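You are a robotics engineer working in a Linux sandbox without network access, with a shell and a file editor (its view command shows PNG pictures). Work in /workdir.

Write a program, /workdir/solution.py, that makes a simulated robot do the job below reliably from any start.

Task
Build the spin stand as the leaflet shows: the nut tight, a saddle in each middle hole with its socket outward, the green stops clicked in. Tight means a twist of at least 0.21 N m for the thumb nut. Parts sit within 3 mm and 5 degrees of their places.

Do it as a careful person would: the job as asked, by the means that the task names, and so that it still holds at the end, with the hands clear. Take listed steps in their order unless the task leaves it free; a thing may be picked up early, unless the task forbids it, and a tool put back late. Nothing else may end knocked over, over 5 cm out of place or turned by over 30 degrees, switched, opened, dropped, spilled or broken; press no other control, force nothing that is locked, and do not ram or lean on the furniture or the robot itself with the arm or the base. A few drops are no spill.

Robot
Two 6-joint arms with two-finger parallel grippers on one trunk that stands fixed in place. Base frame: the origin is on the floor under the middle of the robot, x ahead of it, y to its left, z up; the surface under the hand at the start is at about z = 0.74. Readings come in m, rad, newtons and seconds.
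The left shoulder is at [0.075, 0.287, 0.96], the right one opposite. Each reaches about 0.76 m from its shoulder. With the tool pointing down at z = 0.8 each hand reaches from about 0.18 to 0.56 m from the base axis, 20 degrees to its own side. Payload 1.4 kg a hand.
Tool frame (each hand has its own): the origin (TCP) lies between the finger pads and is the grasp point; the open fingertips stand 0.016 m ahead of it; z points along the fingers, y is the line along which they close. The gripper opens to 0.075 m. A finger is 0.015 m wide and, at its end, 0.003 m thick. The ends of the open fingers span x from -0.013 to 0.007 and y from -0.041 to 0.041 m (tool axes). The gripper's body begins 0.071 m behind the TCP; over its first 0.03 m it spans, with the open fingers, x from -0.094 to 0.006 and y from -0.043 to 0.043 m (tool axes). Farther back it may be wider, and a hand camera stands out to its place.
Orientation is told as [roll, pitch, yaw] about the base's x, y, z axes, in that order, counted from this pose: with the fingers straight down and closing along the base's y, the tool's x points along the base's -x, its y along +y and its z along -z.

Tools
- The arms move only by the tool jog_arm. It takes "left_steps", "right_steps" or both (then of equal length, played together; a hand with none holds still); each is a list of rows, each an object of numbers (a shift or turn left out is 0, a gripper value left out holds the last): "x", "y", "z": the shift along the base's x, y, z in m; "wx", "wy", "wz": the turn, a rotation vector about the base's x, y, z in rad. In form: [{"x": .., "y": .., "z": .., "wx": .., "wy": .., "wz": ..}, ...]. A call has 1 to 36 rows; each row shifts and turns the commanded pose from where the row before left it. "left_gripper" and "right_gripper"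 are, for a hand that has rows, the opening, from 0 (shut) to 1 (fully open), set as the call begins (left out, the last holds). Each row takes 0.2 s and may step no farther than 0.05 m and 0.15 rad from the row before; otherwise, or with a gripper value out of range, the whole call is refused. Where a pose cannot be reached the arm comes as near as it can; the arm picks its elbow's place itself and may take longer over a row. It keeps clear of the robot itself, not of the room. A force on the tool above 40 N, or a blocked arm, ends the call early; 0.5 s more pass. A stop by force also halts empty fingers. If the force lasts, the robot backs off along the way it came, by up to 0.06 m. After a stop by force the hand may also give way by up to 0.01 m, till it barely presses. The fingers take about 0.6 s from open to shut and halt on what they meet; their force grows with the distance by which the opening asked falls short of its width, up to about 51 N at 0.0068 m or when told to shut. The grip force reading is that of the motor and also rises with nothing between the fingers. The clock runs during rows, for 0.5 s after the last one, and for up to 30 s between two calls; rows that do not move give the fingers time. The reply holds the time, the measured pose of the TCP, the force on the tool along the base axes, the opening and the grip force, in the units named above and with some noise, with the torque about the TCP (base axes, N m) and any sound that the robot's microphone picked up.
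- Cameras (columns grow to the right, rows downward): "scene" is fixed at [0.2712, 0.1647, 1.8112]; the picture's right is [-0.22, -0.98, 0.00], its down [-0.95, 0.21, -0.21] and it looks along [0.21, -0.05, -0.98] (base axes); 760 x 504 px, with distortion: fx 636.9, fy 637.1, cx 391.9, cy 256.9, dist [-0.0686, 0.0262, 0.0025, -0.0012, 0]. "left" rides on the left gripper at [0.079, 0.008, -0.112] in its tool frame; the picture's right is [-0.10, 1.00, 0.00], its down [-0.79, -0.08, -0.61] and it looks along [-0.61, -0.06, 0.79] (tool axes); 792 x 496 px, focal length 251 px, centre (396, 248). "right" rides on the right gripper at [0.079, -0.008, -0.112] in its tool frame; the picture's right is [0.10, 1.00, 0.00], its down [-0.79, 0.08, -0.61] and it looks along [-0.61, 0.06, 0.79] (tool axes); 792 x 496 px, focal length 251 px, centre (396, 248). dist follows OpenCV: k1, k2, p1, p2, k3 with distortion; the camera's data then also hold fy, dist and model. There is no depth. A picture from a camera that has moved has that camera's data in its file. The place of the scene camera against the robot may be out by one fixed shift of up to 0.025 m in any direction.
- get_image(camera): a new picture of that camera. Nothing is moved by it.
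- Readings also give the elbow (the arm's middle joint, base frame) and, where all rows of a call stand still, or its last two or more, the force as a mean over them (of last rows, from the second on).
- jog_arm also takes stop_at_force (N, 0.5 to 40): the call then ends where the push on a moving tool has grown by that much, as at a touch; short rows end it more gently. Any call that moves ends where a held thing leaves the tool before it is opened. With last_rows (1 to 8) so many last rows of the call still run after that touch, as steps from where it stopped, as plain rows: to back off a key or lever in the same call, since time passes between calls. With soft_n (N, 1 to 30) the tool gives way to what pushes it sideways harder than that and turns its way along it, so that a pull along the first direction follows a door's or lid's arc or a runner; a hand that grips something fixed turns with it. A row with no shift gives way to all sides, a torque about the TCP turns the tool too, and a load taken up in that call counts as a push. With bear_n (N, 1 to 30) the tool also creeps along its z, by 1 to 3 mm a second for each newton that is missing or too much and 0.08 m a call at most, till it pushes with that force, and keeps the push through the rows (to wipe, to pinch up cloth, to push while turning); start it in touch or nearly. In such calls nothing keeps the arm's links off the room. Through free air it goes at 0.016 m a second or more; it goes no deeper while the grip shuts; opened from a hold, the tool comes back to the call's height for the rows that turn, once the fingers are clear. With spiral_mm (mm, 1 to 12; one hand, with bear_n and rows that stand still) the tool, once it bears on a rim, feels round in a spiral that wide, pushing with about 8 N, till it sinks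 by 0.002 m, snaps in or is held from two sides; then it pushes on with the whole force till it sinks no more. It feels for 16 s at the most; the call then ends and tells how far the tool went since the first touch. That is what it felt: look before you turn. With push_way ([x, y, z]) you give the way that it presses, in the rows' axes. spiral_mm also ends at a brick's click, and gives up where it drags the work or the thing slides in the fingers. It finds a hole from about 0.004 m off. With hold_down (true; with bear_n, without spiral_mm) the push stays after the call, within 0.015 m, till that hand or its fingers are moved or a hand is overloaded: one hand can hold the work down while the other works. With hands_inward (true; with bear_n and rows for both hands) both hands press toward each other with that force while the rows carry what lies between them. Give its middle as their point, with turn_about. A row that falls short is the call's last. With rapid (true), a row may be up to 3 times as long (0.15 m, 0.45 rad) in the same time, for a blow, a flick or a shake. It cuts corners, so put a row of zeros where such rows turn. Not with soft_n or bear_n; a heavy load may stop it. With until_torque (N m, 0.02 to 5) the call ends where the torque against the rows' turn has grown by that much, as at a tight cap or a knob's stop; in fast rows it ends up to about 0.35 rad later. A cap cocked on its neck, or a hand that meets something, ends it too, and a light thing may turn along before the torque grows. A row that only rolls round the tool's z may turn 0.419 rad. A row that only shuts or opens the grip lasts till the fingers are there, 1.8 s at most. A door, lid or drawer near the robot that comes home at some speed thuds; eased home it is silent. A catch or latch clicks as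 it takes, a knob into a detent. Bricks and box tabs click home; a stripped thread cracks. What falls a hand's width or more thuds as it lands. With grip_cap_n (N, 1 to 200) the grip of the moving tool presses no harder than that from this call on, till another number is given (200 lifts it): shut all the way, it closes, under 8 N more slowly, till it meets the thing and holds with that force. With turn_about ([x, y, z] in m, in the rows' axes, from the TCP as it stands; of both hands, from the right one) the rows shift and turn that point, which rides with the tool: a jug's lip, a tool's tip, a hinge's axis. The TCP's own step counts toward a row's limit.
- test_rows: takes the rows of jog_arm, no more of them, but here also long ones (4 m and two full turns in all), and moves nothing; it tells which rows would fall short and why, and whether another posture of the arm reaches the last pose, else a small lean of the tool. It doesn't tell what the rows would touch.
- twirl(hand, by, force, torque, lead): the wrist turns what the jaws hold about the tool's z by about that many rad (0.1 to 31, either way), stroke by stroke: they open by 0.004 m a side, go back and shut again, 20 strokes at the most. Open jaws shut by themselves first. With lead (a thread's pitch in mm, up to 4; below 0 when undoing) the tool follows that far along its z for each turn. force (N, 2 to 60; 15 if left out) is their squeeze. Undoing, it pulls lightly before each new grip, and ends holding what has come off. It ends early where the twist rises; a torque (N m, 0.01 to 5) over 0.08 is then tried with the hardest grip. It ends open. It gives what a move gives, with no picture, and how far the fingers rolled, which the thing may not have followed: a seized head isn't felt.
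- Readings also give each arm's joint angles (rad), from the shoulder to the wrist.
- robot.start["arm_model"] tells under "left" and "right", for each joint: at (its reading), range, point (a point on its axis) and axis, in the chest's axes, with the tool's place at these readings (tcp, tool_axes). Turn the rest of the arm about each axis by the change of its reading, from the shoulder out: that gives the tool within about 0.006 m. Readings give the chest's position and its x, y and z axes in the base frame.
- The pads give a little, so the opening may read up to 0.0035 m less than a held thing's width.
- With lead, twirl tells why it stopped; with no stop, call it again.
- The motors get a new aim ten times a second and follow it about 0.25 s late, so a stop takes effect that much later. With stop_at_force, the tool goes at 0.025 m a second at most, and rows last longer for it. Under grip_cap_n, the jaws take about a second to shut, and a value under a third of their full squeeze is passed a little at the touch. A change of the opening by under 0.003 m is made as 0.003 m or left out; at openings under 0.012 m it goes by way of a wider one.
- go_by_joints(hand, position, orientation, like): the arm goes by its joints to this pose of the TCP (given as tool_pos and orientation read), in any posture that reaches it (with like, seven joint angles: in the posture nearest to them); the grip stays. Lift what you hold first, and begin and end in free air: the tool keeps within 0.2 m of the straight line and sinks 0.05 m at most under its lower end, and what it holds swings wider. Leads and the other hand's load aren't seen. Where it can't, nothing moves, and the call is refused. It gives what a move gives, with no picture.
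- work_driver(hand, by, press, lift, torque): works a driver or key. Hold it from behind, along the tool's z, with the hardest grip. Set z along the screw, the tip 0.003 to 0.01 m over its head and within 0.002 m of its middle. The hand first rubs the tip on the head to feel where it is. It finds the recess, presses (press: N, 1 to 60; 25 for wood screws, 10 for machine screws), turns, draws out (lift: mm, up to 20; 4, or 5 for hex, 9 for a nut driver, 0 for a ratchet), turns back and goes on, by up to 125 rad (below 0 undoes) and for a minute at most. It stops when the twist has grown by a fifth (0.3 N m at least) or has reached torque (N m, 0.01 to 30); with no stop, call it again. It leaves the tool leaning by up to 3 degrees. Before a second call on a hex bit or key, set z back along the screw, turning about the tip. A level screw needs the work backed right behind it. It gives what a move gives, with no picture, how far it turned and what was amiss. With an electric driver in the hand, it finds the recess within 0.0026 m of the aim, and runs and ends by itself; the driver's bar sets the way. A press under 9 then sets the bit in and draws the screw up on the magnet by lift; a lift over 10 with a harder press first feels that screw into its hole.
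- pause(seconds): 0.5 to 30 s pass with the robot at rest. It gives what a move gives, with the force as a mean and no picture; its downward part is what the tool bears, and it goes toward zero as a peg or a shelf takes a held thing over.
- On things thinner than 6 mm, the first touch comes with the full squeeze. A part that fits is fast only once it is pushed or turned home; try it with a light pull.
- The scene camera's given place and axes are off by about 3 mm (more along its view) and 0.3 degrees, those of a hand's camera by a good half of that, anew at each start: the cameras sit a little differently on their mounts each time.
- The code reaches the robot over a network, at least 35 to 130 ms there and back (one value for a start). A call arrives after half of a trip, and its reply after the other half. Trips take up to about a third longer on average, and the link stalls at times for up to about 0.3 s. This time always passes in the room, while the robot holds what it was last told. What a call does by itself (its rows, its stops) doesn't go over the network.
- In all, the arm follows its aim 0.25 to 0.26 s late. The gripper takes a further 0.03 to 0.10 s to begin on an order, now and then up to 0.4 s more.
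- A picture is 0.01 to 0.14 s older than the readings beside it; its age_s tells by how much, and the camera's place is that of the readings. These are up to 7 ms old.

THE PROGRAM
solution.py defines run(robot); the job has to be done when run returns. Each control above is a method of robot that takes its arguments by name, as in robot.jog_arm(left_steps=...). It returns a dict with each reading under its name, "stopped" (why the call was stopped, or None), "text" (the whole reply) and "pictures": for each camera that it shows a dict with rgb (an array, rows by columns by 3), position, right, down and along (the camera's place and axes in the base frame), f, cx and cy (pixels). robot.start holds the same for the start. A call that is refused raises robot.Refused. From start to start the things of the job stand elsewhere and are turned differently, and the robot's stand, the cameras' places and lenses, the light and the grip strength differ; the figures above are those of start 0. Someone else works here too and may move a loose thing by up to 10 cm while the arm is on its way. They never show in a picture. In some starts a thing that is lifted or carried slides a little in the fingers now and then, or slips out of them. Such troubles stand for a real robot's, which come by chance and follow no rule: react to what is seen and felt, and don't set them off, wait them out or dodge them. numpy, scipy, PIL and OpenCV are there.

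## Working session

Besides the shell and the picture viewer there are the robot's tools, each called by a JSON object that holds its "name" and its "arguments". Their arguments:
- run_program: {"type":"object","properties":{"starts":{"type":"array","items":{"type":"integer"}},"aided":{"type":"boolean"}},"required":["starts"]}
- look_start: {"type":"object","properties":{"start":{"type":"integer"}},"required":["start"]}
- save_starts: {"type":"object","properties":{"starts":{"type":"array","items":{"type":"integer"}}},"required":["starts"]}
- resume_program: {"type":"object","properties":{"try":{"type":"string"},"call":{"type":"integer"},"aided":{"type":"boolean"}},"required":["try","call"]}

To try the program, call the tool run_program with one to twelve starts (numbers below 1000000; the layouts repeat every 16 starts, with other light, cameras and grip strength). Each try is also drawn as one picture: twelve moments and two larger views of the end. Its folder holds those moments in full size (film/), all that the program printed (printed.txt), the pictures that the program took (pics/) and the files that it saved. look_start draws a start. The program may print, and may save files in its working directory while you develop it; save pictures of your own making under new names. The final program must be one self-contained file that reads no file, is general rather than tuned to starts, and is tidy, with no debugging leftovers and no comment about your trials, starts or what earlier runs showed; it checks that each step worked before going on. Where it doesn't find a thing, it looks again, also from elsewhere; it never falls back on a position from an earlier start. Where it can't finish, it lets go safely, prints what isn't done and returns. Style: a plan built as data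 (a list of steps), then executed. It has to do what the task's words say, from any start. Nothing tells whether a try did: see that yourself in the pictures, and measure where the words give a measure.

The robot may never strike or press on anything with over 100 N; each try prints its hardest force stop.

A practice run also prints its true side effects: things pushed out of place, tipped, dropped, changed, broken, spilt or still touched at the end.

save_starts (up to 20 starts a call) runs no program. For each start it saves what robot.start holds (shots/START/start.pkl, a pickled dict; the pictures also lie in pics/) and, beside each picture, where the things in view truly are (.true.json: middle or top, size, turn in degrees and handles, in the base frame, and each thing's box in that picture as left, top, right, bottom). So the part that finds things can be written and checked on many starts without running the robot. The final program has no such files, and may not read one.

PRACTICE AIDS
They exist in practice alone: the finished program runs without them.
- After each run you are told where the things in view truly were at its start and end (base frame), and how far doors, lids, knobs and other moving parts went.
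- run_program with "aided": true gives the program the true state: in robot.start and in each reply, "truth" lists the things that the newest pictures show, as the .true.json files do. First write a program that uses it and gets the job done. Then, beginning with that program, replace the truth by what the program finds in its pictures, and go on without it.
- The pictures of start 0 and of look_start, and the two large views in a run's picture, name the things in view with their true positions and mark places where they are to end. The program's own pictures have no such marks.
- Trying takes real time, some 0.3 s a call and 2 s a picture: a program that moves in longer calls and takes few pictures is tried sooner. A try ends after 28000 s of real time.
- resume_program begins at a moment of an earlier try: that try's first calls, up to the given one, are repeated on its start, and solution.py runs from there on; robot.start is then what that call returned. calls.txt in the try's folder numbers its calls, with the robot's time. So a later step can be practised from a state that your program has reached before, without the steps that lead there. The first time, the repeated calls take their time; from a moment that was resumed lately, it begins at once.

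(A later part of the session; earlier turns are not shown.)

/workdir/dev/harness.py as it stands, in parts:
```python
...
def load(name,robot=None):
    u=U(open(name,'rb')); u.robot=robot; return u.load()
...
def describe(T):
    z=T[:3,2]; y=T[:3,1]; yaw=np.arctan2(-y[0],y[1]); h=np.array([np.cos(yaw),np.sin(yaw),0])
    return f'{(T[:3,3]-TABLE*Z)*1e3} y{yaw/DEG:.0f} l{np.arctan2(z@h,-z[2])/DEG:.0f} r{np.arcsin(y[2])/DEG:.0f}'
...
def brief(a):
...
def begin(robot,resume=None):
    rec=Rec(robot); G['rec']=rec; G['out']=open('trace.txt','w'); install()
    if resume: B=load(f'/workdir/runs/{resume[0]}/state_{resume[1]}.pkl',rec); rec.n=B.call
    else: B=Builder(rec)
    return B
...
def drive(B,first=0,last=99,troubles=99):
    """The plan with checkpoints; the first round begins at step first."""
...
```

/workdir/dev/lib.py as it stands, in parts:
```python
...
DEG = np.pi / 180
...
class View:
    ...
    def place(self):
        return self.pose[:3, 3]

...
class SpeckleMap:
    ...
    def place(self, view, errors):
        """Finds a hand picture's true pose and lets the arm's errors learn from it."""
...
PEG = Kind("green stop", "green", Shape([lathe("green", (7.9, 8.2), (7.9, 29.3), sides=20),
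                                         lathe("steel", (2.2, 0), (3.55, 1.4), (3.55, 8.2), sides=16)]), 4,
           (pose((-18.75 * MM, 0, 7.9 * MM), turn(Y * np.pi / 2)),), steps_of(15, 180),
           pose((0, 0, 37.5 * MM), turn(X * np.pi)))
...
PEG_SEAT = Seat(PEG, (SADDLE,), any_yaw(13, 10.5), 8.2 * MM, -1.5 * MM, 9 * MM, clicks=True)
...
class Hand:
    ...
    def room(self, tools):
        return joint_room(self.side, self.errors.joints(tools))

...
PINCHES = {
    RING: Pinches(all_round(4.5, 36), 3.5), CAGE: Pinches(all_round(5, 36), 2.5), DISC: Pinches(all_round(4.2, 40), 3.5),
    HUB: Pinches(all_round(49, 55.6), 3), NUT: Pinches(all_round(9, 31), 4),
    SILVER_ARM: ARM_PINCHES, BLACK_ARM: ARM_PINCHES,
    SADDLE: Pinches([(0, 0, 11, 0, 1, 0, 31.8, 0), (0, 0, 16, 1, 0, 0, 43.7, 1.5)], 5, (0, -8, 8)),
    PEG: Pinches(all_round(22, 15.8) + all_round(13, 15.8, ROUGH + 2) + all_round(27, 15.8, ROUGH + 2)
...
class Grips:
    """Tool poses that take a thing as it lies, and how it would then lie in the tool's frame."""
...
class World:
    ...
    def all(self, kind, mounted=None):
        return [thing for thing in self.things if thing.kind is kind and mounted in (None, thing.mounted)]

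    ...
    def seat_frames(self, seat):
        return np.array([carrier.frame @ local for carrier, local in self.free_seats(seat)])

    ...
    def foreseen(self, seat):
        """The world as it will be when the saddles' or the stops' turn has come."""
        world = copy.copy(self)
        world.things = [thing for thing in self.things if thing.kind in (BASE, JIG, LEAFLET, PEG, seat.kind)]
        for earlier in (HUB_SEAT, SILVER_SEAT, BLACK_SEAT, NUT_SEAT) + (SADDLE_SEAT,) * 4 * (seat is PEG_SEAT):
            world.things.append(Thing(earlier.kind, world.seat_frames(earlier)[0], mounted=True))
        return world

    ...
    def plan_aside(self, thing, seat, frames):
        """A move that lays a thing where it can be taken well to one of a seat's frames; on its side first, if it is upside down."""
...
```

```bash
cd /workdir; cat src/j_eyes.py; cat src/h_hand.py
```

```text
# ---------------------------------------------------------------- looking and moving about

# Place, yaw, lean and roll of the left hand; the right one's are mirrored.
PARK = ((0.2, 0.5, 0.98), 0.6, 0.0, 0.0)
LOOKOUTS = (((0.37, 0.10, 0.91), -0.3, 0.0, 0.0), ((0.37, 0.36, 0.91), 0.3, 0.0, 0.15),
            ((0.55, 0.38, 0.90), 0.1, 0.4, -0.2), ((0.56, 0.16, 0.90), 0.2, 0.45, 0.1),
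            ((0.47, 0.01, 0.91), -0.9, 0.35, 0.0))
LOOKOUT_SHIFTS = ((0, 0, 0), (-0.05, 0.05, 0), (0.02, -0.05, 0.01), (-0.09, -0.02, 0), (0, 0.09, 0.02))
# Swing, shift and spin with which a held thing is sought, unless a fit of this quality is found already.
HELD_SEARCHES = ((0, 4 * MM, 0.15, 1), (0, 9 * MM, 0.4, SURE_FIT)) + tuple(
    (swing, 5 * MM, 0.2, GOOD_FIT) for swing in (0.5, -0.5, 0.95, -0.95))


def station(hand, place, yaw, lean, roll):
    return pose(np.multiply(place, (1, hand.outward, 1)), tool_axes(yaw * hand.outward, lean, roll * hand.outward))


def held_doubt(tool, held, shift, spin):
    """The covariance of a held thing that may have slid between the pads and turned about them."""
    lever = carry(tool, PAD) - carry(tool, held[:3, 3])
    return spread((shift, 0.3 * MM, shift), (max(0.02, spin / 2), spin, 0.02), lever, tool[:3, :3])


class Observer:
    """Moves the hands through free air, and keeps the world's model true to their pictures."""

    def __init__(self, robot):
        self.robot = robot
        self.hands = [Hand(robot, side) for side in ("left", "right")]
        self.world, self.map, self.scene_pose = World(self.hands), None, None
        self.surveys = 0

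    def travel(self, hand, tool, opening):
        """Takes a hand through free air. Its fingers move only once it has risen."""
        up, onward = self.world.route(hand, tool, opening)
        if hand.load or abs(opening - hand.opening) < 3 * MM:
            hand.follow([*up, *onward], 0.6 if hand.load else 1.0)
        else:
            if np.ptp(up, axis=0).any():
                hand.follow(up, 1.0)
            hand.follow(onward, 1.0, opening)
        hand.learn_aim(1.0)

    def go(self, hand, tool, opening):
        for other in self.hands:
            if other is not hand and not other.busy:
                self.park(other)
        self.travel(hand, tool, opening)

    def park(self, hand):
        if not hand.parked:
            self.travel(hand, station(hand, *PARK), hand.opening)
            hand.parked = True

    def look(self, hand):
        """A view from a hand, placed on the map. If it doesn't match the map, the arm gets time to come to rest."""
        view = hand.picture()
        self.map.place(view, hand.errors)
        if not view.hits and len(view.marks) >= 12:
            self.robot.pause(seconds=0.7)
            view = hand.picture()
            self.map.place(view, hand.errors)
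        view.tool = view.pose @ inverse(hand.errors.eye)
        return view

    def tour(self, hand, shift):
        """Views from a hand's lookouts, after which it parks."""
        views = []
        for (place, *angles), opening in zip(LOOKOUTS, itertools.cycle((FULL_OPENING, 0.035))):
            self.go(hand, station(hand, place + shift, *angles), opening)
            views.append(self.look(hand))
        self.park(hand)
        return views

    def survey(self):
        """Looks over the table, from elsewhere each time, and finds the things that aren't known or have moved."""
        for hand in self.hands:
            self.park(hand)
        views = [View(self.robot.get_image(camera="scene")["pictures"]["scene"])]
        shift = LOOKOUT_SHIFTS[self.surveys % len(LOOKOUT_SHIFTS)] + 0.04 * Z * bool(self.world.all(HUB, True))
        first, self.surveys = not self.world.things, self.surveys + 1
        if first:
            self.map = SpeckleMap(views[0])
        else:
            self.map.prepare(views[0])
            views[0].pose = self.scene_pose
        for hand in self.hands:
            own = self.tour(hand, shift)
            if first:
                hand.find_eye(own)
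            views += [view for view in own if view.hits]
        if first:
            self.set_up(views)
        else:
            self.review_stand(views)
        self.find_loose_things(views)

    def set_up(self, views):
        """Maps the table and finds what stands fixed on it."""
        self.map.refine(views, {hand.side: hand.errors for hand in self.hands})
        self.scene_pose = views[0].pose
        self.world.table = Solid(np.vstack([self.map.spots - Z, self.map.spots + Z]))
        for fit in search(views, BASE, 1, []):
            self.world.things = [Thing(BASE, fit.frame), Thing(JIG, find_jig(views, fit.frame).frame)]
        if not self.world.things:
            raise Trouble("the base is not in sight")

    def find_loose_things(self, views):
        """Finds the leaflet and the parts that aren't mounted anew: by their colours, where they were, or where they belong."""
        world = self.world
        old = [thing for thing in world.things if thing.kind not in (BASE, JIG) and not thing.mounted]
        world.things = [thing for thing in world.things if thing not in old]
        posts = [world.all(JIG)[0].frame @ pose(np.r_[post, 0] * MM) @ ON_TRAY[0] for post in POSTS]
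        for kind in (LEAFLET,) + PARTS:
            before, missing, seat = [thing for thing in old if thing.kind is kind], kind.count - len(world.all(kind)), world.next_seat()
            due = self.surveys > 1 and seat is not None and seat.kind is kind
            hints = [thing.frame for thing in before] + posts * (kind.poses is ON_TRAY)
            hints += list(shifted(world.seat_frames(seat)[::len(seat.poses) // 5 + 1], 3 * MM * Z)) if due else []
            for fit in search(views, kind, missing, world.shapes(), hints, world.table, self.surveys > 1) if missing else ():
                detours = [thing.detours for thing in before if length(thing.place - fit.frame[:3, 3]) < 0.04]
                world.things.append(Thing(kind, fit.frame, detours=max(detours, default=0)))
                if due and world.free_seats(seat):
                    world.settle(world.things[-1], seat)
            if kind is LEAFLET and not world.all(kind):
                world.things += before

    def fit_mounted(self, views, thing, others, spin=0.05, turn=0.0, rise=0.0):
        frame = shifted(self.world.spin(turn) @ thing.frame, rise * Z)
        return fit_shape(best_views(views, thing.kind.shape, frame), thing.kind.shape, frame,
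                         spread((MM, MM, 2 * MM), (0.02, 0.02, spin * (len(thing.kind.yaws) > 1 or thing.kind is HUB))), others)

    def offset_of(self, views, thing, others):
        """The step from a mounted thing's pose to where it is seen, there or somewhat higher. Far off if it isn't seen."""
        low, high = (self.fit_mounted(views, thing, others, rise=rise) for rise in (0, 7 * MM))
        fit = high if high.quality > 1.1 * low.quality else low
        return self.world.offsets(thing.frame, fit.frame) if fit.quality > GOOD_FIT else np.ones(6)

    def review_stand(self, views):
        """Finds where the base stands and how the rotor is turned, and forgets the saddles and stops that aren't in place."""
        world, base = self.world, self.world.all(BASE)[0]
        for _ in range(2):
            for fit in search(views, BASE, 1, world.shapes(base, *world.all(JIG)), [base.frame]):
                world.shift_stand(fit.frame[:3, 3] - world.axis)
        guides = world.all(SILVER_ARM, True) or world.all(HUB, True)
        riders = world.all(SADDLE, True) + world.all(PEG, True)

        def trial(angle):
            fit = self.fit_mounted(views, guides[0], world.shapes(guides[0], turn=angle), 0.15, angle)
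            angle = wrap(yaw_of(fit.frame) - yaw_of(guides[0].frame))
            worth = sum(self.fit_mounted(views, thing, world.shapes(thing, turn=angle), turn=angle).quality
                        for thing in riders if fit.quality > GOOD_FIT)
            return 3 * fit.quality + worth - 0.05 * abs(angle), angle

        if guides:
            world.turn_rotor(max(map(trial, steps_of(20, 360)))[1])
        for thing in riders:
            if not sits(self.offset_of(views, thing, world.shapes(thing)), SNUG):
                world.things.remove(thing)

    def in_front(self, hand, view, *without):
        """All that may hide a thing in a hand's view, apart from that hand's gripper."""
        load = [(hand.load.kind.shape, view.tool @ hand.held)] if hand.load and hand.load not in without else []
        return self.world.obstacles(hand, *without) + load

    def refit_lying(self, hand, view, thing, shift=2 * MM):
        """Updates a loose thing from a view. One that isn't near its place is forgotten."""
        others = self.in_front(hand, view, thing)
        fit = fit_lying([view], thing.kind, thing.frame, others, shift, 0.06, 1.08)
        if fit.quality < SURE_FIT:
            fit = better(fit, fit_lying([view], thing.kind, thing.frame, others, 3 * shift, 0.15, 1.08, thing.kind.slack))
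        if fit.quality > GOOD_FIT:
            thing.frame = fit.frame
        elif fit.points >= 12 and fit.quality < POOR_FIT:
            self.world.things.remove(thing)
            raise Trouble(f"the {thing.kind.name} is not where it was")
        return thing.frame

    def fit_held(self, hand, view, held, doubt):
        others = self.in_front(hand, view, hand.load) + [(view.gripper, view.tool)]
        return fit_shape([view.unmasked()], hand.load.kind.shape, view.tool @ held, doubt, others)

    def refit_held(self, hand, view):
        """Where the load is in a view. If it has slid or swung in the fingers, its grip is updated."""
        best = close = self.fit_held(hand, view, hand.held, held_doubt(view.tool, hand.held, 0.6 * MM, 0.015))
        for swing, shift, spin, unless in HELD_SEARCHES:
            if best.quality < unless:
                held = pose(PAD, turn(swing * Y)) @ pose(-PAD) @ hand.held
                best = better(best, self.fit_held(hand, view, held, held_doubt(view.tool, held, shift, spin)))
        if best is not close:
            hand.held = inverse(view.tool) @ best.frame
        return best.frame

    def find_grip(self, hand, planned):
        """How the load lies between the fingers that have just shut on it, and may have pushed it over the table."""
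        view, thing = self.look(hand), hand.load
        fit = self.fit_held(hand, view, inverse(view.tool) @ thing.frame, lying_doubt(thing.kind, thing.frame, 2 * MM, 0.03))
        frame = fit.frame if fit.quality > GOOD_FIT else thing.frame
        off = step_between(np.eye(4), inverse(view.tool @ pose(PAD)) @ frame @ inverse(planned) @ pose(PAD))
        return nudged(pose(PAD), off * (1, 0, 1, 1, 1, 0)) @ pose(-PAD) @ planned

    def refit_carrier(self, hand, view, carrier):
        """Where the base or a part of the rotor is in a view. The stand's place and the rotor's turn are updated."""
        world = self.world
        telling = carrier.kind is not BASE and not (carrier.kind is HUB and world.all(SILVER_ARM, True))
        for spin in (0.15, 0.02) if telling else (0.002,):
            doubt = spread((1.2 * MM, 1.2 * MM, 0.3 * MM), (0.003, 0.003, spin), world.axis + 0.08 * Z - carrier.place)
            fit = fit_shape([view], carrier.kind.shape, carrier.frame, doubt, self.in_front(hand, view, carrier))
            if fit.quality > GOOD_FIT and telling:
                world.turn_rotor(wrap(yaw_of(fit.frame) - yaw_of(carrier.frame)))
        if fit.quality > GOOD_FIT:
            world.shift_stand(0.4 * (fit.frame - carrier.frame)[:3, 3])
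        elif fit.points > 50 and fit.quality < POOR_FIT:
            raise Trouble(f"the {carrier.kind.name} is not where it was")
        return fit.frame

    def align(self, hand, find_goal, point, samples):
        """Brings the aim onto the tool pose that find_goal tells from a view, and gives that pose.

        The arm jitters, so it comes down some times. point is what has to be exact, in the tool's frame.
        """
        joints = hand.aim
        for count in range(1, samples + 5):
            view = self.look(hand)
            goal = hand.tool @ inverse(view.tool) @ find_goal(view)
            change = step_between(hand.errors.tool(joints) @ pose(point), goal @ pose(point))
            if count > 2 and length(change[:3]) < 2.5 * MM:
                goal = hand.errors.tool((joints + hand.errors.joints(goal)) / 2)
            joints, miss = hand.errors.joints(goal), step_between(hand.aimed @ pose(point), goal @ pose(point))
            if count > samples and length(miss[:2]) < 1.2 * MM / samples and length(miss[3:]) < 0.02:
                break
            hand.sink_to(shifted(goal, (count == 1) * 3 * MM * Z))
            hand.learn_aim(max(1 / count, 0.3))
        if length(miss[:2]) > 3 * MM or length(miss[3:]) > 0.08:
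            hand.setbacks.append(goal)
            raise Surprise(f"the {hand.side} hand doesn't get to its goal")
        return goal


# ---------------------------------------------------------------- one arm

ROW_KEYS = ("x", "y", "z", "wx", "wy", "wz")
FULL_OPENING = 0.075
RUN_UP = np.array([0.006, 0.01, 0.01, 0.025, 0.025, 0.025])
STIFFNESS = np.array([200, 200, 200, 10, 10, 10])
SLOW = 0.1


def paced(side, path, speed):
    """Joint aims, one for each row, along a path of joint angles, starting and ending gently."""
    path = np.asarray(path)
    fine = np.concatenate([np.linspace(a, b, 10, endpoint=False) for a, b in zip(path, path[1:])] + [path[-1:]])
    poses = forward(side, fine)
    steps = step_between(poses[:-1], poses[1:])
    effort = np.max([length(steps[:, :3]) / 0.045, length(steps[:, 3:]) / 0.135,
                     np.abs(np.diff(fine, axis=0)).max(-1) / 0.16], 0) / speed
    way = np.r_[0, np.cumsum(effort + 1e-9)]
    for count in itertools.count(1):
        rates = np.minimum(np.minimum(np.arange(1, count + 1), np.arange(count, 0, -1)) / 3, 1)
        if rates.sum() >= way[-1]:
            marks = np.cumsum(rates) / rates.sum() * way[-1]
            return np.stack([np.interp(marks, way, column) for column in fine.T], -1)


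class Hand:
    """An arm with its gripper and camera. Poses are true ones, in the frame of the map.

    aim is where the joints should come to rest, on average, if nothing is in the tool's way.
    """

    def __init__(self, robot, side):
        self.robot, self.side, self.outward = robot, side, 1 if side == "left" else -1
        self.read(robot.start)
        self.errors = ArmErrors(side, inverse(read_tool(robot.start, side)) @ View(robot.start["pictures"][side]).told)
        self.aim = self.joints
        self.load = self.held = self.taken = self.width = None
        self.heard, self.setbacks = "", []
        self.parked = self.busy = False

    def read(self, reply):
        self.reply = reply
        self.joints = solve_joints(self.side, read_tool(reply, self.side))
        self.opening = reply[self.side + "_opening"]
        self.force = np.array(reply.get(self.side + "_mean force", reply[self.side + "_force"]))
        self.twist = reply[self.side + "_torque"][2]

    @property
    def tool(self):
        return self.errors.tool(self.joints)

    @property
    def aimed(self):
        return self.errors.tool(self.aim)

    @property
    def lost_load(self):
        return self.load is not None and self.opening < self.width - 8 * MM

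    @property
    def held_up(self):
        """How far above its aim the tool has come to rest."""
        return (self.tool - self.aimed)[2, 3]

    def room(self, tools):
        return joint_room(self.side, self.errors.joints(tools))

    def joints_for(self, tool):
        return within_range(self.side, self.errors.joints(tool))

    def play(self, aims, opening=None, **stops):
        """Sends joint aims as rows. Tells whether they ended early, as the stops allow."""
        grip = {} if opening is None else {self.side + "_gripper": float(np.clip(opening / FULL_OPENING, 0, 1))}
        poses = forward(self.side, np.vstack([self.aim, aims]))
        rows = [dict(zip(ROW_KEYS, map(float, step))) for step in step_between(poses[:-1], poses[1:])]
        self.parked = False
        for first in range(0, len(rows), 36):
            self.read(self.robot.jog_arm(**{self.side + "_steps": rows[first:first + 36]}, **grip, **stops))
            self.heard += self.reply.get("heard") or ""
            if self.reply["stopped"] or "out of reach" in self.reply["text"]:
                self.aim = self.joints
                if stops and self.reply["stopped"]:
                    return True
                raise Trouble(f"the {self.side} arm fell short: {self.reply['stopped'] or 'out of reach'}")
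        self.aim = np.array(aims[-1])
        if self.lost_load:
            raise Trouble(f"the {self.load.kind.name} slipped out of the fingers")
        return False

    def set_opening(self, opening):
        self.play([self.aim], opening)

    def follow(self, path, speed, opening=None):
        self.play(paced(self.side, [self.aim, *path], speed), opening)

    def glide_to(self, tool, speed=SLOW):
        """Moves the aim along a straight line."""
        step = step_between(self.aimed, tool)
        count = int(length(step[:3]) / (10 * MM)) + 1
        self.follow(self.joints_for(nudged(self.aimed, np.outer(np.arange(1, count + 1) / count, step))), speed)

    def way_up(self, tool):
        return Z if self.load else way_up(tool)

    def rise(self, height):
        goal = shifted(self.aimed, height * self.way_up(self.aimed))
        self.glide_to(goal, 3 * SLOW)
        if not self.load and length((self.tool - self.aimed)[:3, 3]) > 8 * MM:
            self.learn_aim(1.0)
            self.glide_to(goal, 3 * SLOW)

    def sink_to(self, tool):
        """Comes down onto a pose after a short run-up, so that friction always acts alike."""
        goal = self.joints_for(tool)
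        rise = self.joints_for(shifted(tool, 10 * MM * Z)) - goal
        start = within_range(self.side, goal + np.where(rise < -0.002, -1, 1) * np.maximum(np.abs(rise), RUN_UP))
        self.play(np.vstack([paced(self.side, [self.aim, start], 3 * SLOW), start, paced(self.side, [start, goal], SLOW)]))

    def press(self, tools, force):
        """Pushes down at a pose or along poses. The soft joints are aimed past them by as much as the force will bend them."""
        path = [joints - force * jacobian(self.side, joints)[2] / STIFFNESS for joints in np.atleast_2d(self.joints_for(tools))]
        path = np.clip(path, JOINT_RANGE[:, 0] + 0.03, JOINT_RANGE[:, 1] - 0.03)
        self.play(np.vstack([paced(self.side, [self.aim, *path], 2 * SLOW), path[-1]]))

    def feel_down(self):
        """Lets a held thing that bears on a rim find its hole, and pushes it on lightly. A stop then slackens the arm."""
        if not self.play([self.aim] * 2, bear_n=4, spiral_mm=4, push_way=[0, 0, -1]):
            self.aim = self.joints
            self.play(self.joints_for(shifted(self.tool, np.outer(np.arange(1, 7), -2 * MM * Z))), stop_at_force=1.5)

    def learn_aim(self, share):
        """Takes in where the joints have come to rest in free air."""
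        if self.force[2] > 9 and self.held_up > 3 * MM:
            raise Trouble(f"the {self.side} hand has come down on something")
        self.aim = self.aim + share * (self.joints - self.aim)

    def picture(self):
        """A new view, in which the hand's own gripper is masked."""
        view = View(self.robot.get_image(camera=self.side)["pictures"][self.side], self.side)
        self.joints = self.errors.joints_of(view)
        view.gripper = gripper_shape(self.opening)
        tool = view.told @ inverse(self.errors.eye)
        for solid in view.gripper.solids:
            corners = np.clip(view.pixels(carry(tool, solid.corners)), -3000, 3000).astype(np.int32)
            cv2.fillConvexPoly(view.hidden, cv2.convexHull(corners), 1)
        view.hidden = cv2.dilate(view.hidden, np.ones((5, 5), np.uint8))
        return view

    def find_eye(self, views):
        """Finds how the camera truly sits on the gripper, from the fingers in its views."""
        steps = []
        for view in views:
            own = view.unmasked()
            own.pose = self.errors.told_eye
            fit = fit_shape([own], view.gripper, np.eye(4), spread(2 * MM, 0.002))
            steps.append(step_between(np.eye(4), fit.frame))
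        self.errors.eye = inverse(nudged(np.eye(4), np.median(steps, 0))) @ self.errors.told_eye
```

```bash
cd /workdir; grep "=== state" runs/030_start61/trace.txt | grep -v " m[0-9]" | head -12; grep "=== state" runs/030_start59/trace.txt | grep -v " m[0-9]"| head -6
cat > solution.py <<'E'
import sys; sys.path.insert(0,'/workdir/dev')
from harness import *
def run(robot):
    drive(begin(robot,("030_start61","t4")),troubles=4)
E
```

```text
  25 === state survey0 at call 25 cpu 20
  69 === state make_room0 at call 69 cpu 32
 543 === state tighten0 at call 543 cpu 87
 660 === state t1 at call 660 cpu 100
 694 === state survey1 at call 694 cpu 116
 840 === state t2 at call 840 cpu 130
 866 === state survey2 at call 866 cpu 145
 894 === state t3 at call 894 cpu 147
 920 === state survey3 at call 920 cpu 157
 920 === state t4 at call 920 cpu 157
 945 === state survey4 at call 945 cpu 168
 945 === state t5 at call 945 cpu 168
  25 === state survey0 at call 25 cpu 17
  46 === state make_room0 at call 46 cpu 25
 397 === state tighten0 at call 397 cpu 56
 674 === state t1 at call 674 cpu 93
 708 === state survey1 at call 708 cpu 104
 722 === state t2 at call 722 cpu 105
```

{"name": "resume_program", "arguments": {"try": "030_start61", "call": 920}}

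```text
start 61: the program ran to its end; ended at 2017 s after 174 calls; force stops 0; side effects: none; picture: runs/032_start61/film.png
truly, at the start (base frame, m): bearing ring middle [0.483, 0.035, 0.76], turned -90.0 degrees; ball cage middle [0.553, 0.035, 0.761], turned -90.0 degrees; bearing ring middle [0.483, -0.035, 0.76], turned -90.0 degrees; red hub middle [0.313, 0.225, 0.778], turned 133.0 degrees; silver arm middle [0.68, 0.268, 0.745], turned -88.0 degrees; black arm middle [0.628, -0.008, 0.757], turned -90.0 degrees; clamp disc middle [0.553, -0.035, 0.76], turned -90.0 degrees; yellow saddle middle [0.41, 0.356, 0.749], turned -75.0 degrees; yellow saddle middle [0.35, 0.436, 0.749], turned 106.0 degrees; yellow saddle middle [0.579, 0.236, 0.749], turned 176.0 degrees; yellow saddle middle [0.525, 0.523, 0.749], turned -3.0 degrees; thumb nut middle [0.295, 0.071, 0.746], turned 97.0 degrees; green stop peg middle [0.344, 0.045, 0.748], turned -43.0 degrees; green stop peg middle [0.564, 0.087, 0.748], turned -179.0 degrees; green stop peg middle [0.687, 0.007, 0.748], turned 113.0 degrees; green stop peg middle [0.408, -0.175, 0.748], turned 134.0 degrees
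truly, at the end (base frame, m): red hub middle [0.458, 0.16, 0.822], turned 77.0 degrees; silver arm middle [0.458, 0.159, 0.839], turned 167.0 degrees; black arm middle [0.458, 0.159, 0.839], turned 78.0 degrees; clamp disc middle [0.458, 0.159, 0.846], turned -71.0 degrees; yellow saddle middle [0.362, 0.182, 0.844], turned 166.0 degrees; yellow saddle middle [0.438, 0.061, 0.844], turned -102.0 degrees; yellow saddle middle [0.478, 0.256, 0.844], turned 79.0 degrees; yellow saddle middle [0.556, 0.136, 0.844], turned -12.0 degrees; thumb nut middle [0.458, 0.16, 0.854], turned 84.0 degrees; green stop peg middle [0.349, 0.185, 0.861], turned 89.0 degrees; green stop peg middle [0.436, 0.049, 0.861], turned -19.0 degrees; green stop peg middle [0.696, 0.078, 0.748], turned -24.0 degrees; green stop peg middle [0.48, 0.269, 0.861], turned -102.0 degrees
Trouble with the green stops: there is no way to take the green stop
Trouble with the green stops: there is no way to take the green stop
Trouble with the green stops: there is no way to take the green stop
stop at trouble there is no way to take the green stop
```

```bash
cd /workdir; grep -vE "fit |look |follow|search (bea|ball|red|sil|bla|cla|thu|yel|lea)" runs/032_start61/trace.txt | cut -c1-170 | grep -vE "tour|go (left|right)|-> \." | head -70
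```

```text
 920 === step 0 freeing the hands
 920 free_hands
 920 === step 1 looking over the table
 920 survey
 945  review_stand .
 945   search base 1 base@[466 159   0] q0.60
 945   search base 1 base@[466 159   0] q0.60
 945   offset_of . saddle@[369 182  95] .
 945    -> [ 0.3 -0.1  0.8]mm [ 0.3 -0.2 -0.7]deg
 945   offset_of . saddle@[563 136  94] .
 945    -> [ 1.1 -0.3  2.6]mm [-0.2 -0.7  1.3]deg
 945   offset_of . saddle@[489 256  95] .
 945    -> [-0.2 -0.8  0.8]mm [-0.9 -0.6  0.5]deg
 945   offset_of . saddle@[443  62  94] .
 945    -> [-0.2 -0.9  1.2]mm [ 0.1 -0.7 -0.4]deg
 945   offset_of . green stop@[440  49 105] .
 945    -> [-0.2 -0.9  2.2]mm [ 0.3  0.4 -1.4]deg
 945   offset_of . green stop@[356 185 105] .
 945    -> [ 0.1 -0.0  1.3]mm [ 0.1 -0.1 -0.3]deg
 945   offset_of . green stop@[492 269 105] .
 945    -> [-0.1 -0.6  1.4]mm [ 0.6 -1.3 -1.5]deg
 945  search green stop 1 green stop@[691  17   8] q0.76
 945 === state survey0 at call 945 cpu 16
 945 === step 2 making room for the rotor
 945 make_room
 945 === step 3 the lower bearing ring
 945 === step 4 the ball cage
 945 === step 5 the upper bearing ring
 945 === step 6 the red hub
 945 === step 7 the silver arm
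 945 === step 8 the black arm
 945 === step 9 the clamp disc
 945 === step 10 the thumb nut
 945 === step 11 tightening the thumb nut
 945 tighten
 945 === step 12 the saddles
 945 === step 13 the green stops
 945 mount green stop
 945  fetch green stop
 945   shove green stop@[691  17   8]
 945    reach [right green stop@[691  17   8] [690.3 -24.9  16.2] y135 l0 r-45 open0 turn0 c0.0]
 946     align right . [1.0 0.0 9.5] 2
 948        align.sink_to r rows16 trail[-0.3  5.8  1.7] F[-7.5 -2.9  2.2] Tz0.06 open0.0
 950        align.sink_to r rows9 trail[1.3 0.6 1.8] F[ 0.1 -0.9  2.2] Tz0.07 open0.0
 952        align.sink_to r rows10 trail[2.0 1.3 1.9] F[-1.0  0.0  0.5] Tz0.05 open0.0
 954        align.sink_to r rows10 trail[-0.3  0.3  0.2] F[0.9 0.5 0.7] Tz0.09 open0.0
 955      -> [681.1 -32.6  28.7] y135 l0 r-45
 959    survey
 985     review_stand .
 985      search base 1 base@[466 159   0] q0.58
 985      search base 1 base@[466 159   0] q0.58
 985      offset_of . saddle@[369 182  95] .
 985       -> [ 0.1 -0.0  0.8]mm [-0.7 -0.5 -1.2]deg
 985      offset_of . saddle@[564 136  94] .
 985       -> [ 1.8 -0.4  1.6]mm [-0.6 -0.7  1.4]deg
 985      offset_of . saddle@[489 256  95] .
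 985       -> [-0.2 -0.8  0.6]mm [-0.9 -0.4  0.4]deg
 985      offset_of . saddle@[443  62  94] .
 985       -> [-0.3 -1.2  1.5]mm [ 0.3 -0.8 -0.5]deg
 985      offset_of . green stop@[440  49 105] .
 985       -> [-0.2 -1.0  1.8]mm [ 0.4  0.5 -1.3]deg
 985      offset_of . green stop@[356 185 105] .
 985       -> [-0.1  0.0  1.1]mm [-0.1 -0.3 -0.1]deg
 985      offset_of . green stop@[492 269 105] .
 985       -> [0.1 0.4 1.9]mm [ 0.8 -0.7 -1.7]deg
 985     search green stop 1 green stop@[695  58   8] q0.72
 985   shove green stop@[695  58   8]
 985    reach [right green stop@[695  58   8] [703.5  15.5  15.9] y135 l15 r-50 open0 turn0 c0.0]
 986     align right . [1.0 0.0 9.5] 2
 988        align.sink_to r rows17 trail[-0.3  2.8  1.6] F[-6.5 -3.0  2.8] Tz0.09 open0.0
```

View /workdir/runs/032_start61/film.png

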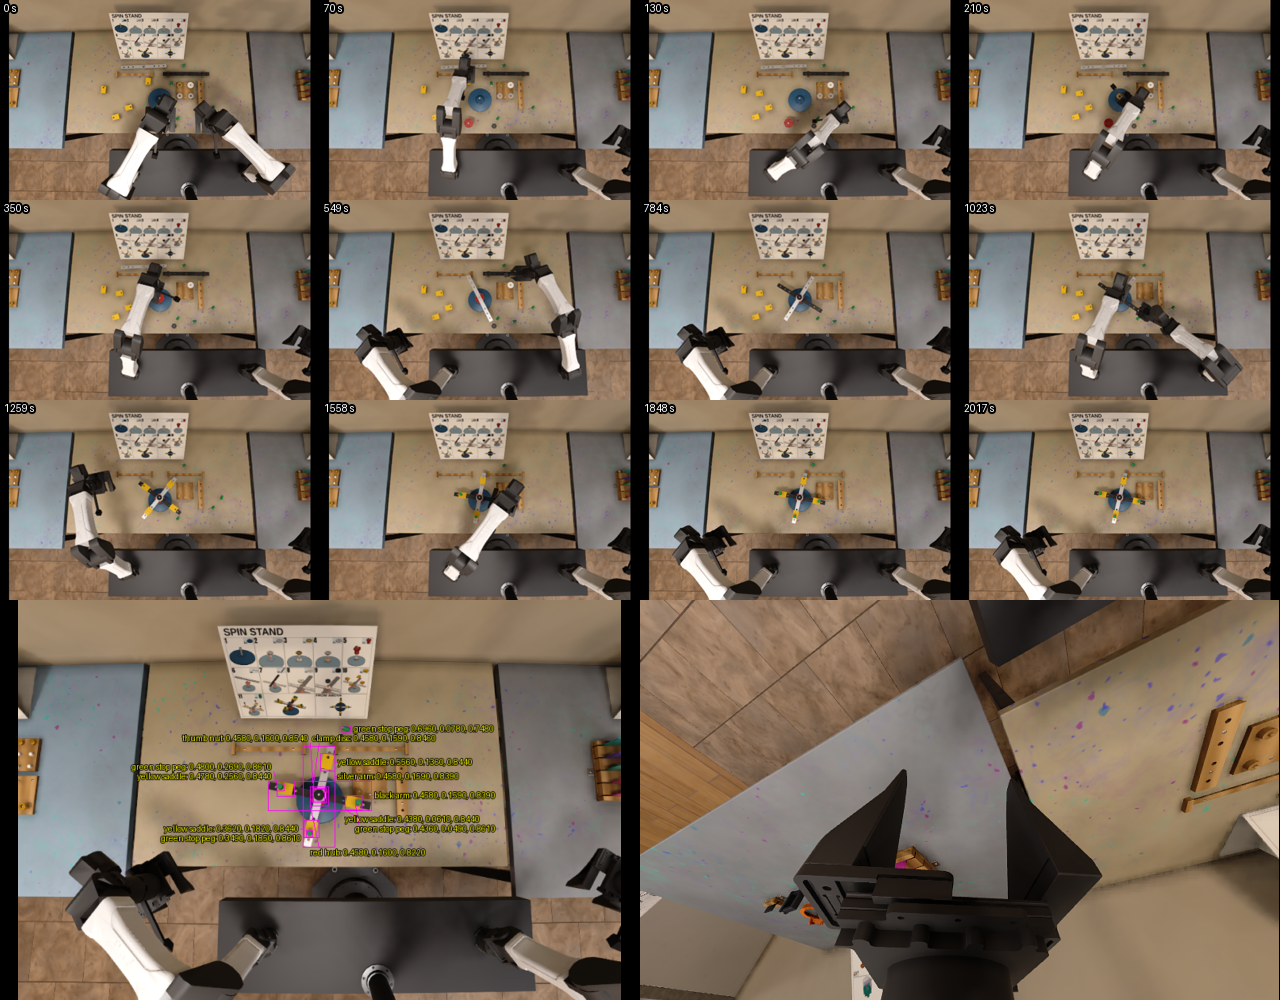

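```bash
cd /workdir; cat > tmp/b.py <<'E'
import sys; sys.path.insert(0,'/workdir/dev')
from harness import *
import glob
for run,states in (('030_start61',('survey0','m6','m12')),):
  for s in states:
    B=load(f'/workdir/runs/{run}/state_{s}.pkl'); W=B.world
    peg=max(W.all(PEG,False),key=lambda t:t.place[0])
    later=W.foreseen(PEG_SEAT); frames=later.seat_frames(PEG_SEAT)
    t=time.time()
    print(run,s,brief(peg),'yaw',np.arctan2(peg.frame[1,2],peg.frame[0,2])/DEG,brief(W.plan_aside(peg,PEG_SEAT,frames)),time.time()-t)
    g=Grips(peg,PINCHES[PEG],True)
    for h in B.hands:
        r=h.room(g.tools); print(h.side,r.max(),(r>0.04).sum(),[describe(g.tools[i]) for i in np.argsort(-r)[:3]], h.errors.values)
E
python3 tmp/b.py; for r in runs/0*_start29 runs/0*_start45; do echo $r; grep -E "take \[.*green stop@\[6[5-9]" $r/trace.txt | cut -c1-150; done
```

```text
030_start61 survey0 green stop@[691  17   8] yaw -67.17811853342384 [none] 0.29513978958129883
left 0.0898207957900367 3 ['[689.4   9.1  13.3] y-55 l56 r30', '[690.3  10.4  13.3] y-67 l56 r30', '[688.8   7.6  13.3] y-43 l56 r30'] [-0.0  0.0 -0.0  0.0 -0.0 -0.0  0.0 -0.0 -0.1 -0.0 -0.0]
right 0.17855579430035937 44 ['[691.4  -0.7  13.3] y78 l56 r-30', '[694.9  -9.0  13.3] y78 l56 r-30', '[696.8 -13.6  13.3] y78 l56 r-30'] [ 0.0 -0.0  0.0 -0.0 -0.0  0.0  0.0  0.0  0.1 -0.0  0.0]
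030_start61 m6 green stop@[691  17   8] yaw -67.17811853342384 [none] 0.23846769332885742
left 0.0740593712986732 2 ['[689.4   9.1  13.3] y-55 l56 r30', '[690.3  10.4  13.3] y-67 l56 r30', '[688.8   7.6  13.3] y-43 l56 r30'] [-0.0  0.0  0.0  0.0 -0.0 -0.0  0.0  0.0 -0.1 -0.0 -0.0]
right 0.17970475655598497 45 ['[691.4  -0.7  13.3] y78 l56 r-30', '[694.9  -9.0  13.3] y78 l56 r-30', '[696.8 -13.6  13.3] y78 l56 r-30'] [ 0.0 -0.0  0.0 -0.0 -0.0  0.0  0.0  0.0  0.1 -0.0  0.0]
030_start61 m12 green stop@[691  17   8] yaw -67.17811853342384 [none] 0.3231837749481201
left 0.07733048964062114 2 ['[689.4   9.1  13.3] y-55 l56 r30', '[690.3  10.4  13.3] y-67 l56 r30', '[688.8   7.6  13.3] y-43 l56 r30'] [-0.0  0.0  0.0  0.0 -0.0 -0.0  0.0 -0.0 -0.1 -0.0 -0.0]
right 0.17882468162480514 44 ['[691.4  -0.7  13.3] y78 l56 r-30', '[694.9  -9.0  13.3] y78 l56 r-30', '[696.8 -13.6  13.3] y78 l56 r-30'] [ 0.0 -0.0  0.0 -0.0 -0.0  0.0  0.0  0.0  0.1 -0.0  0.0]
runs/028_start29
runs/029_start45
```

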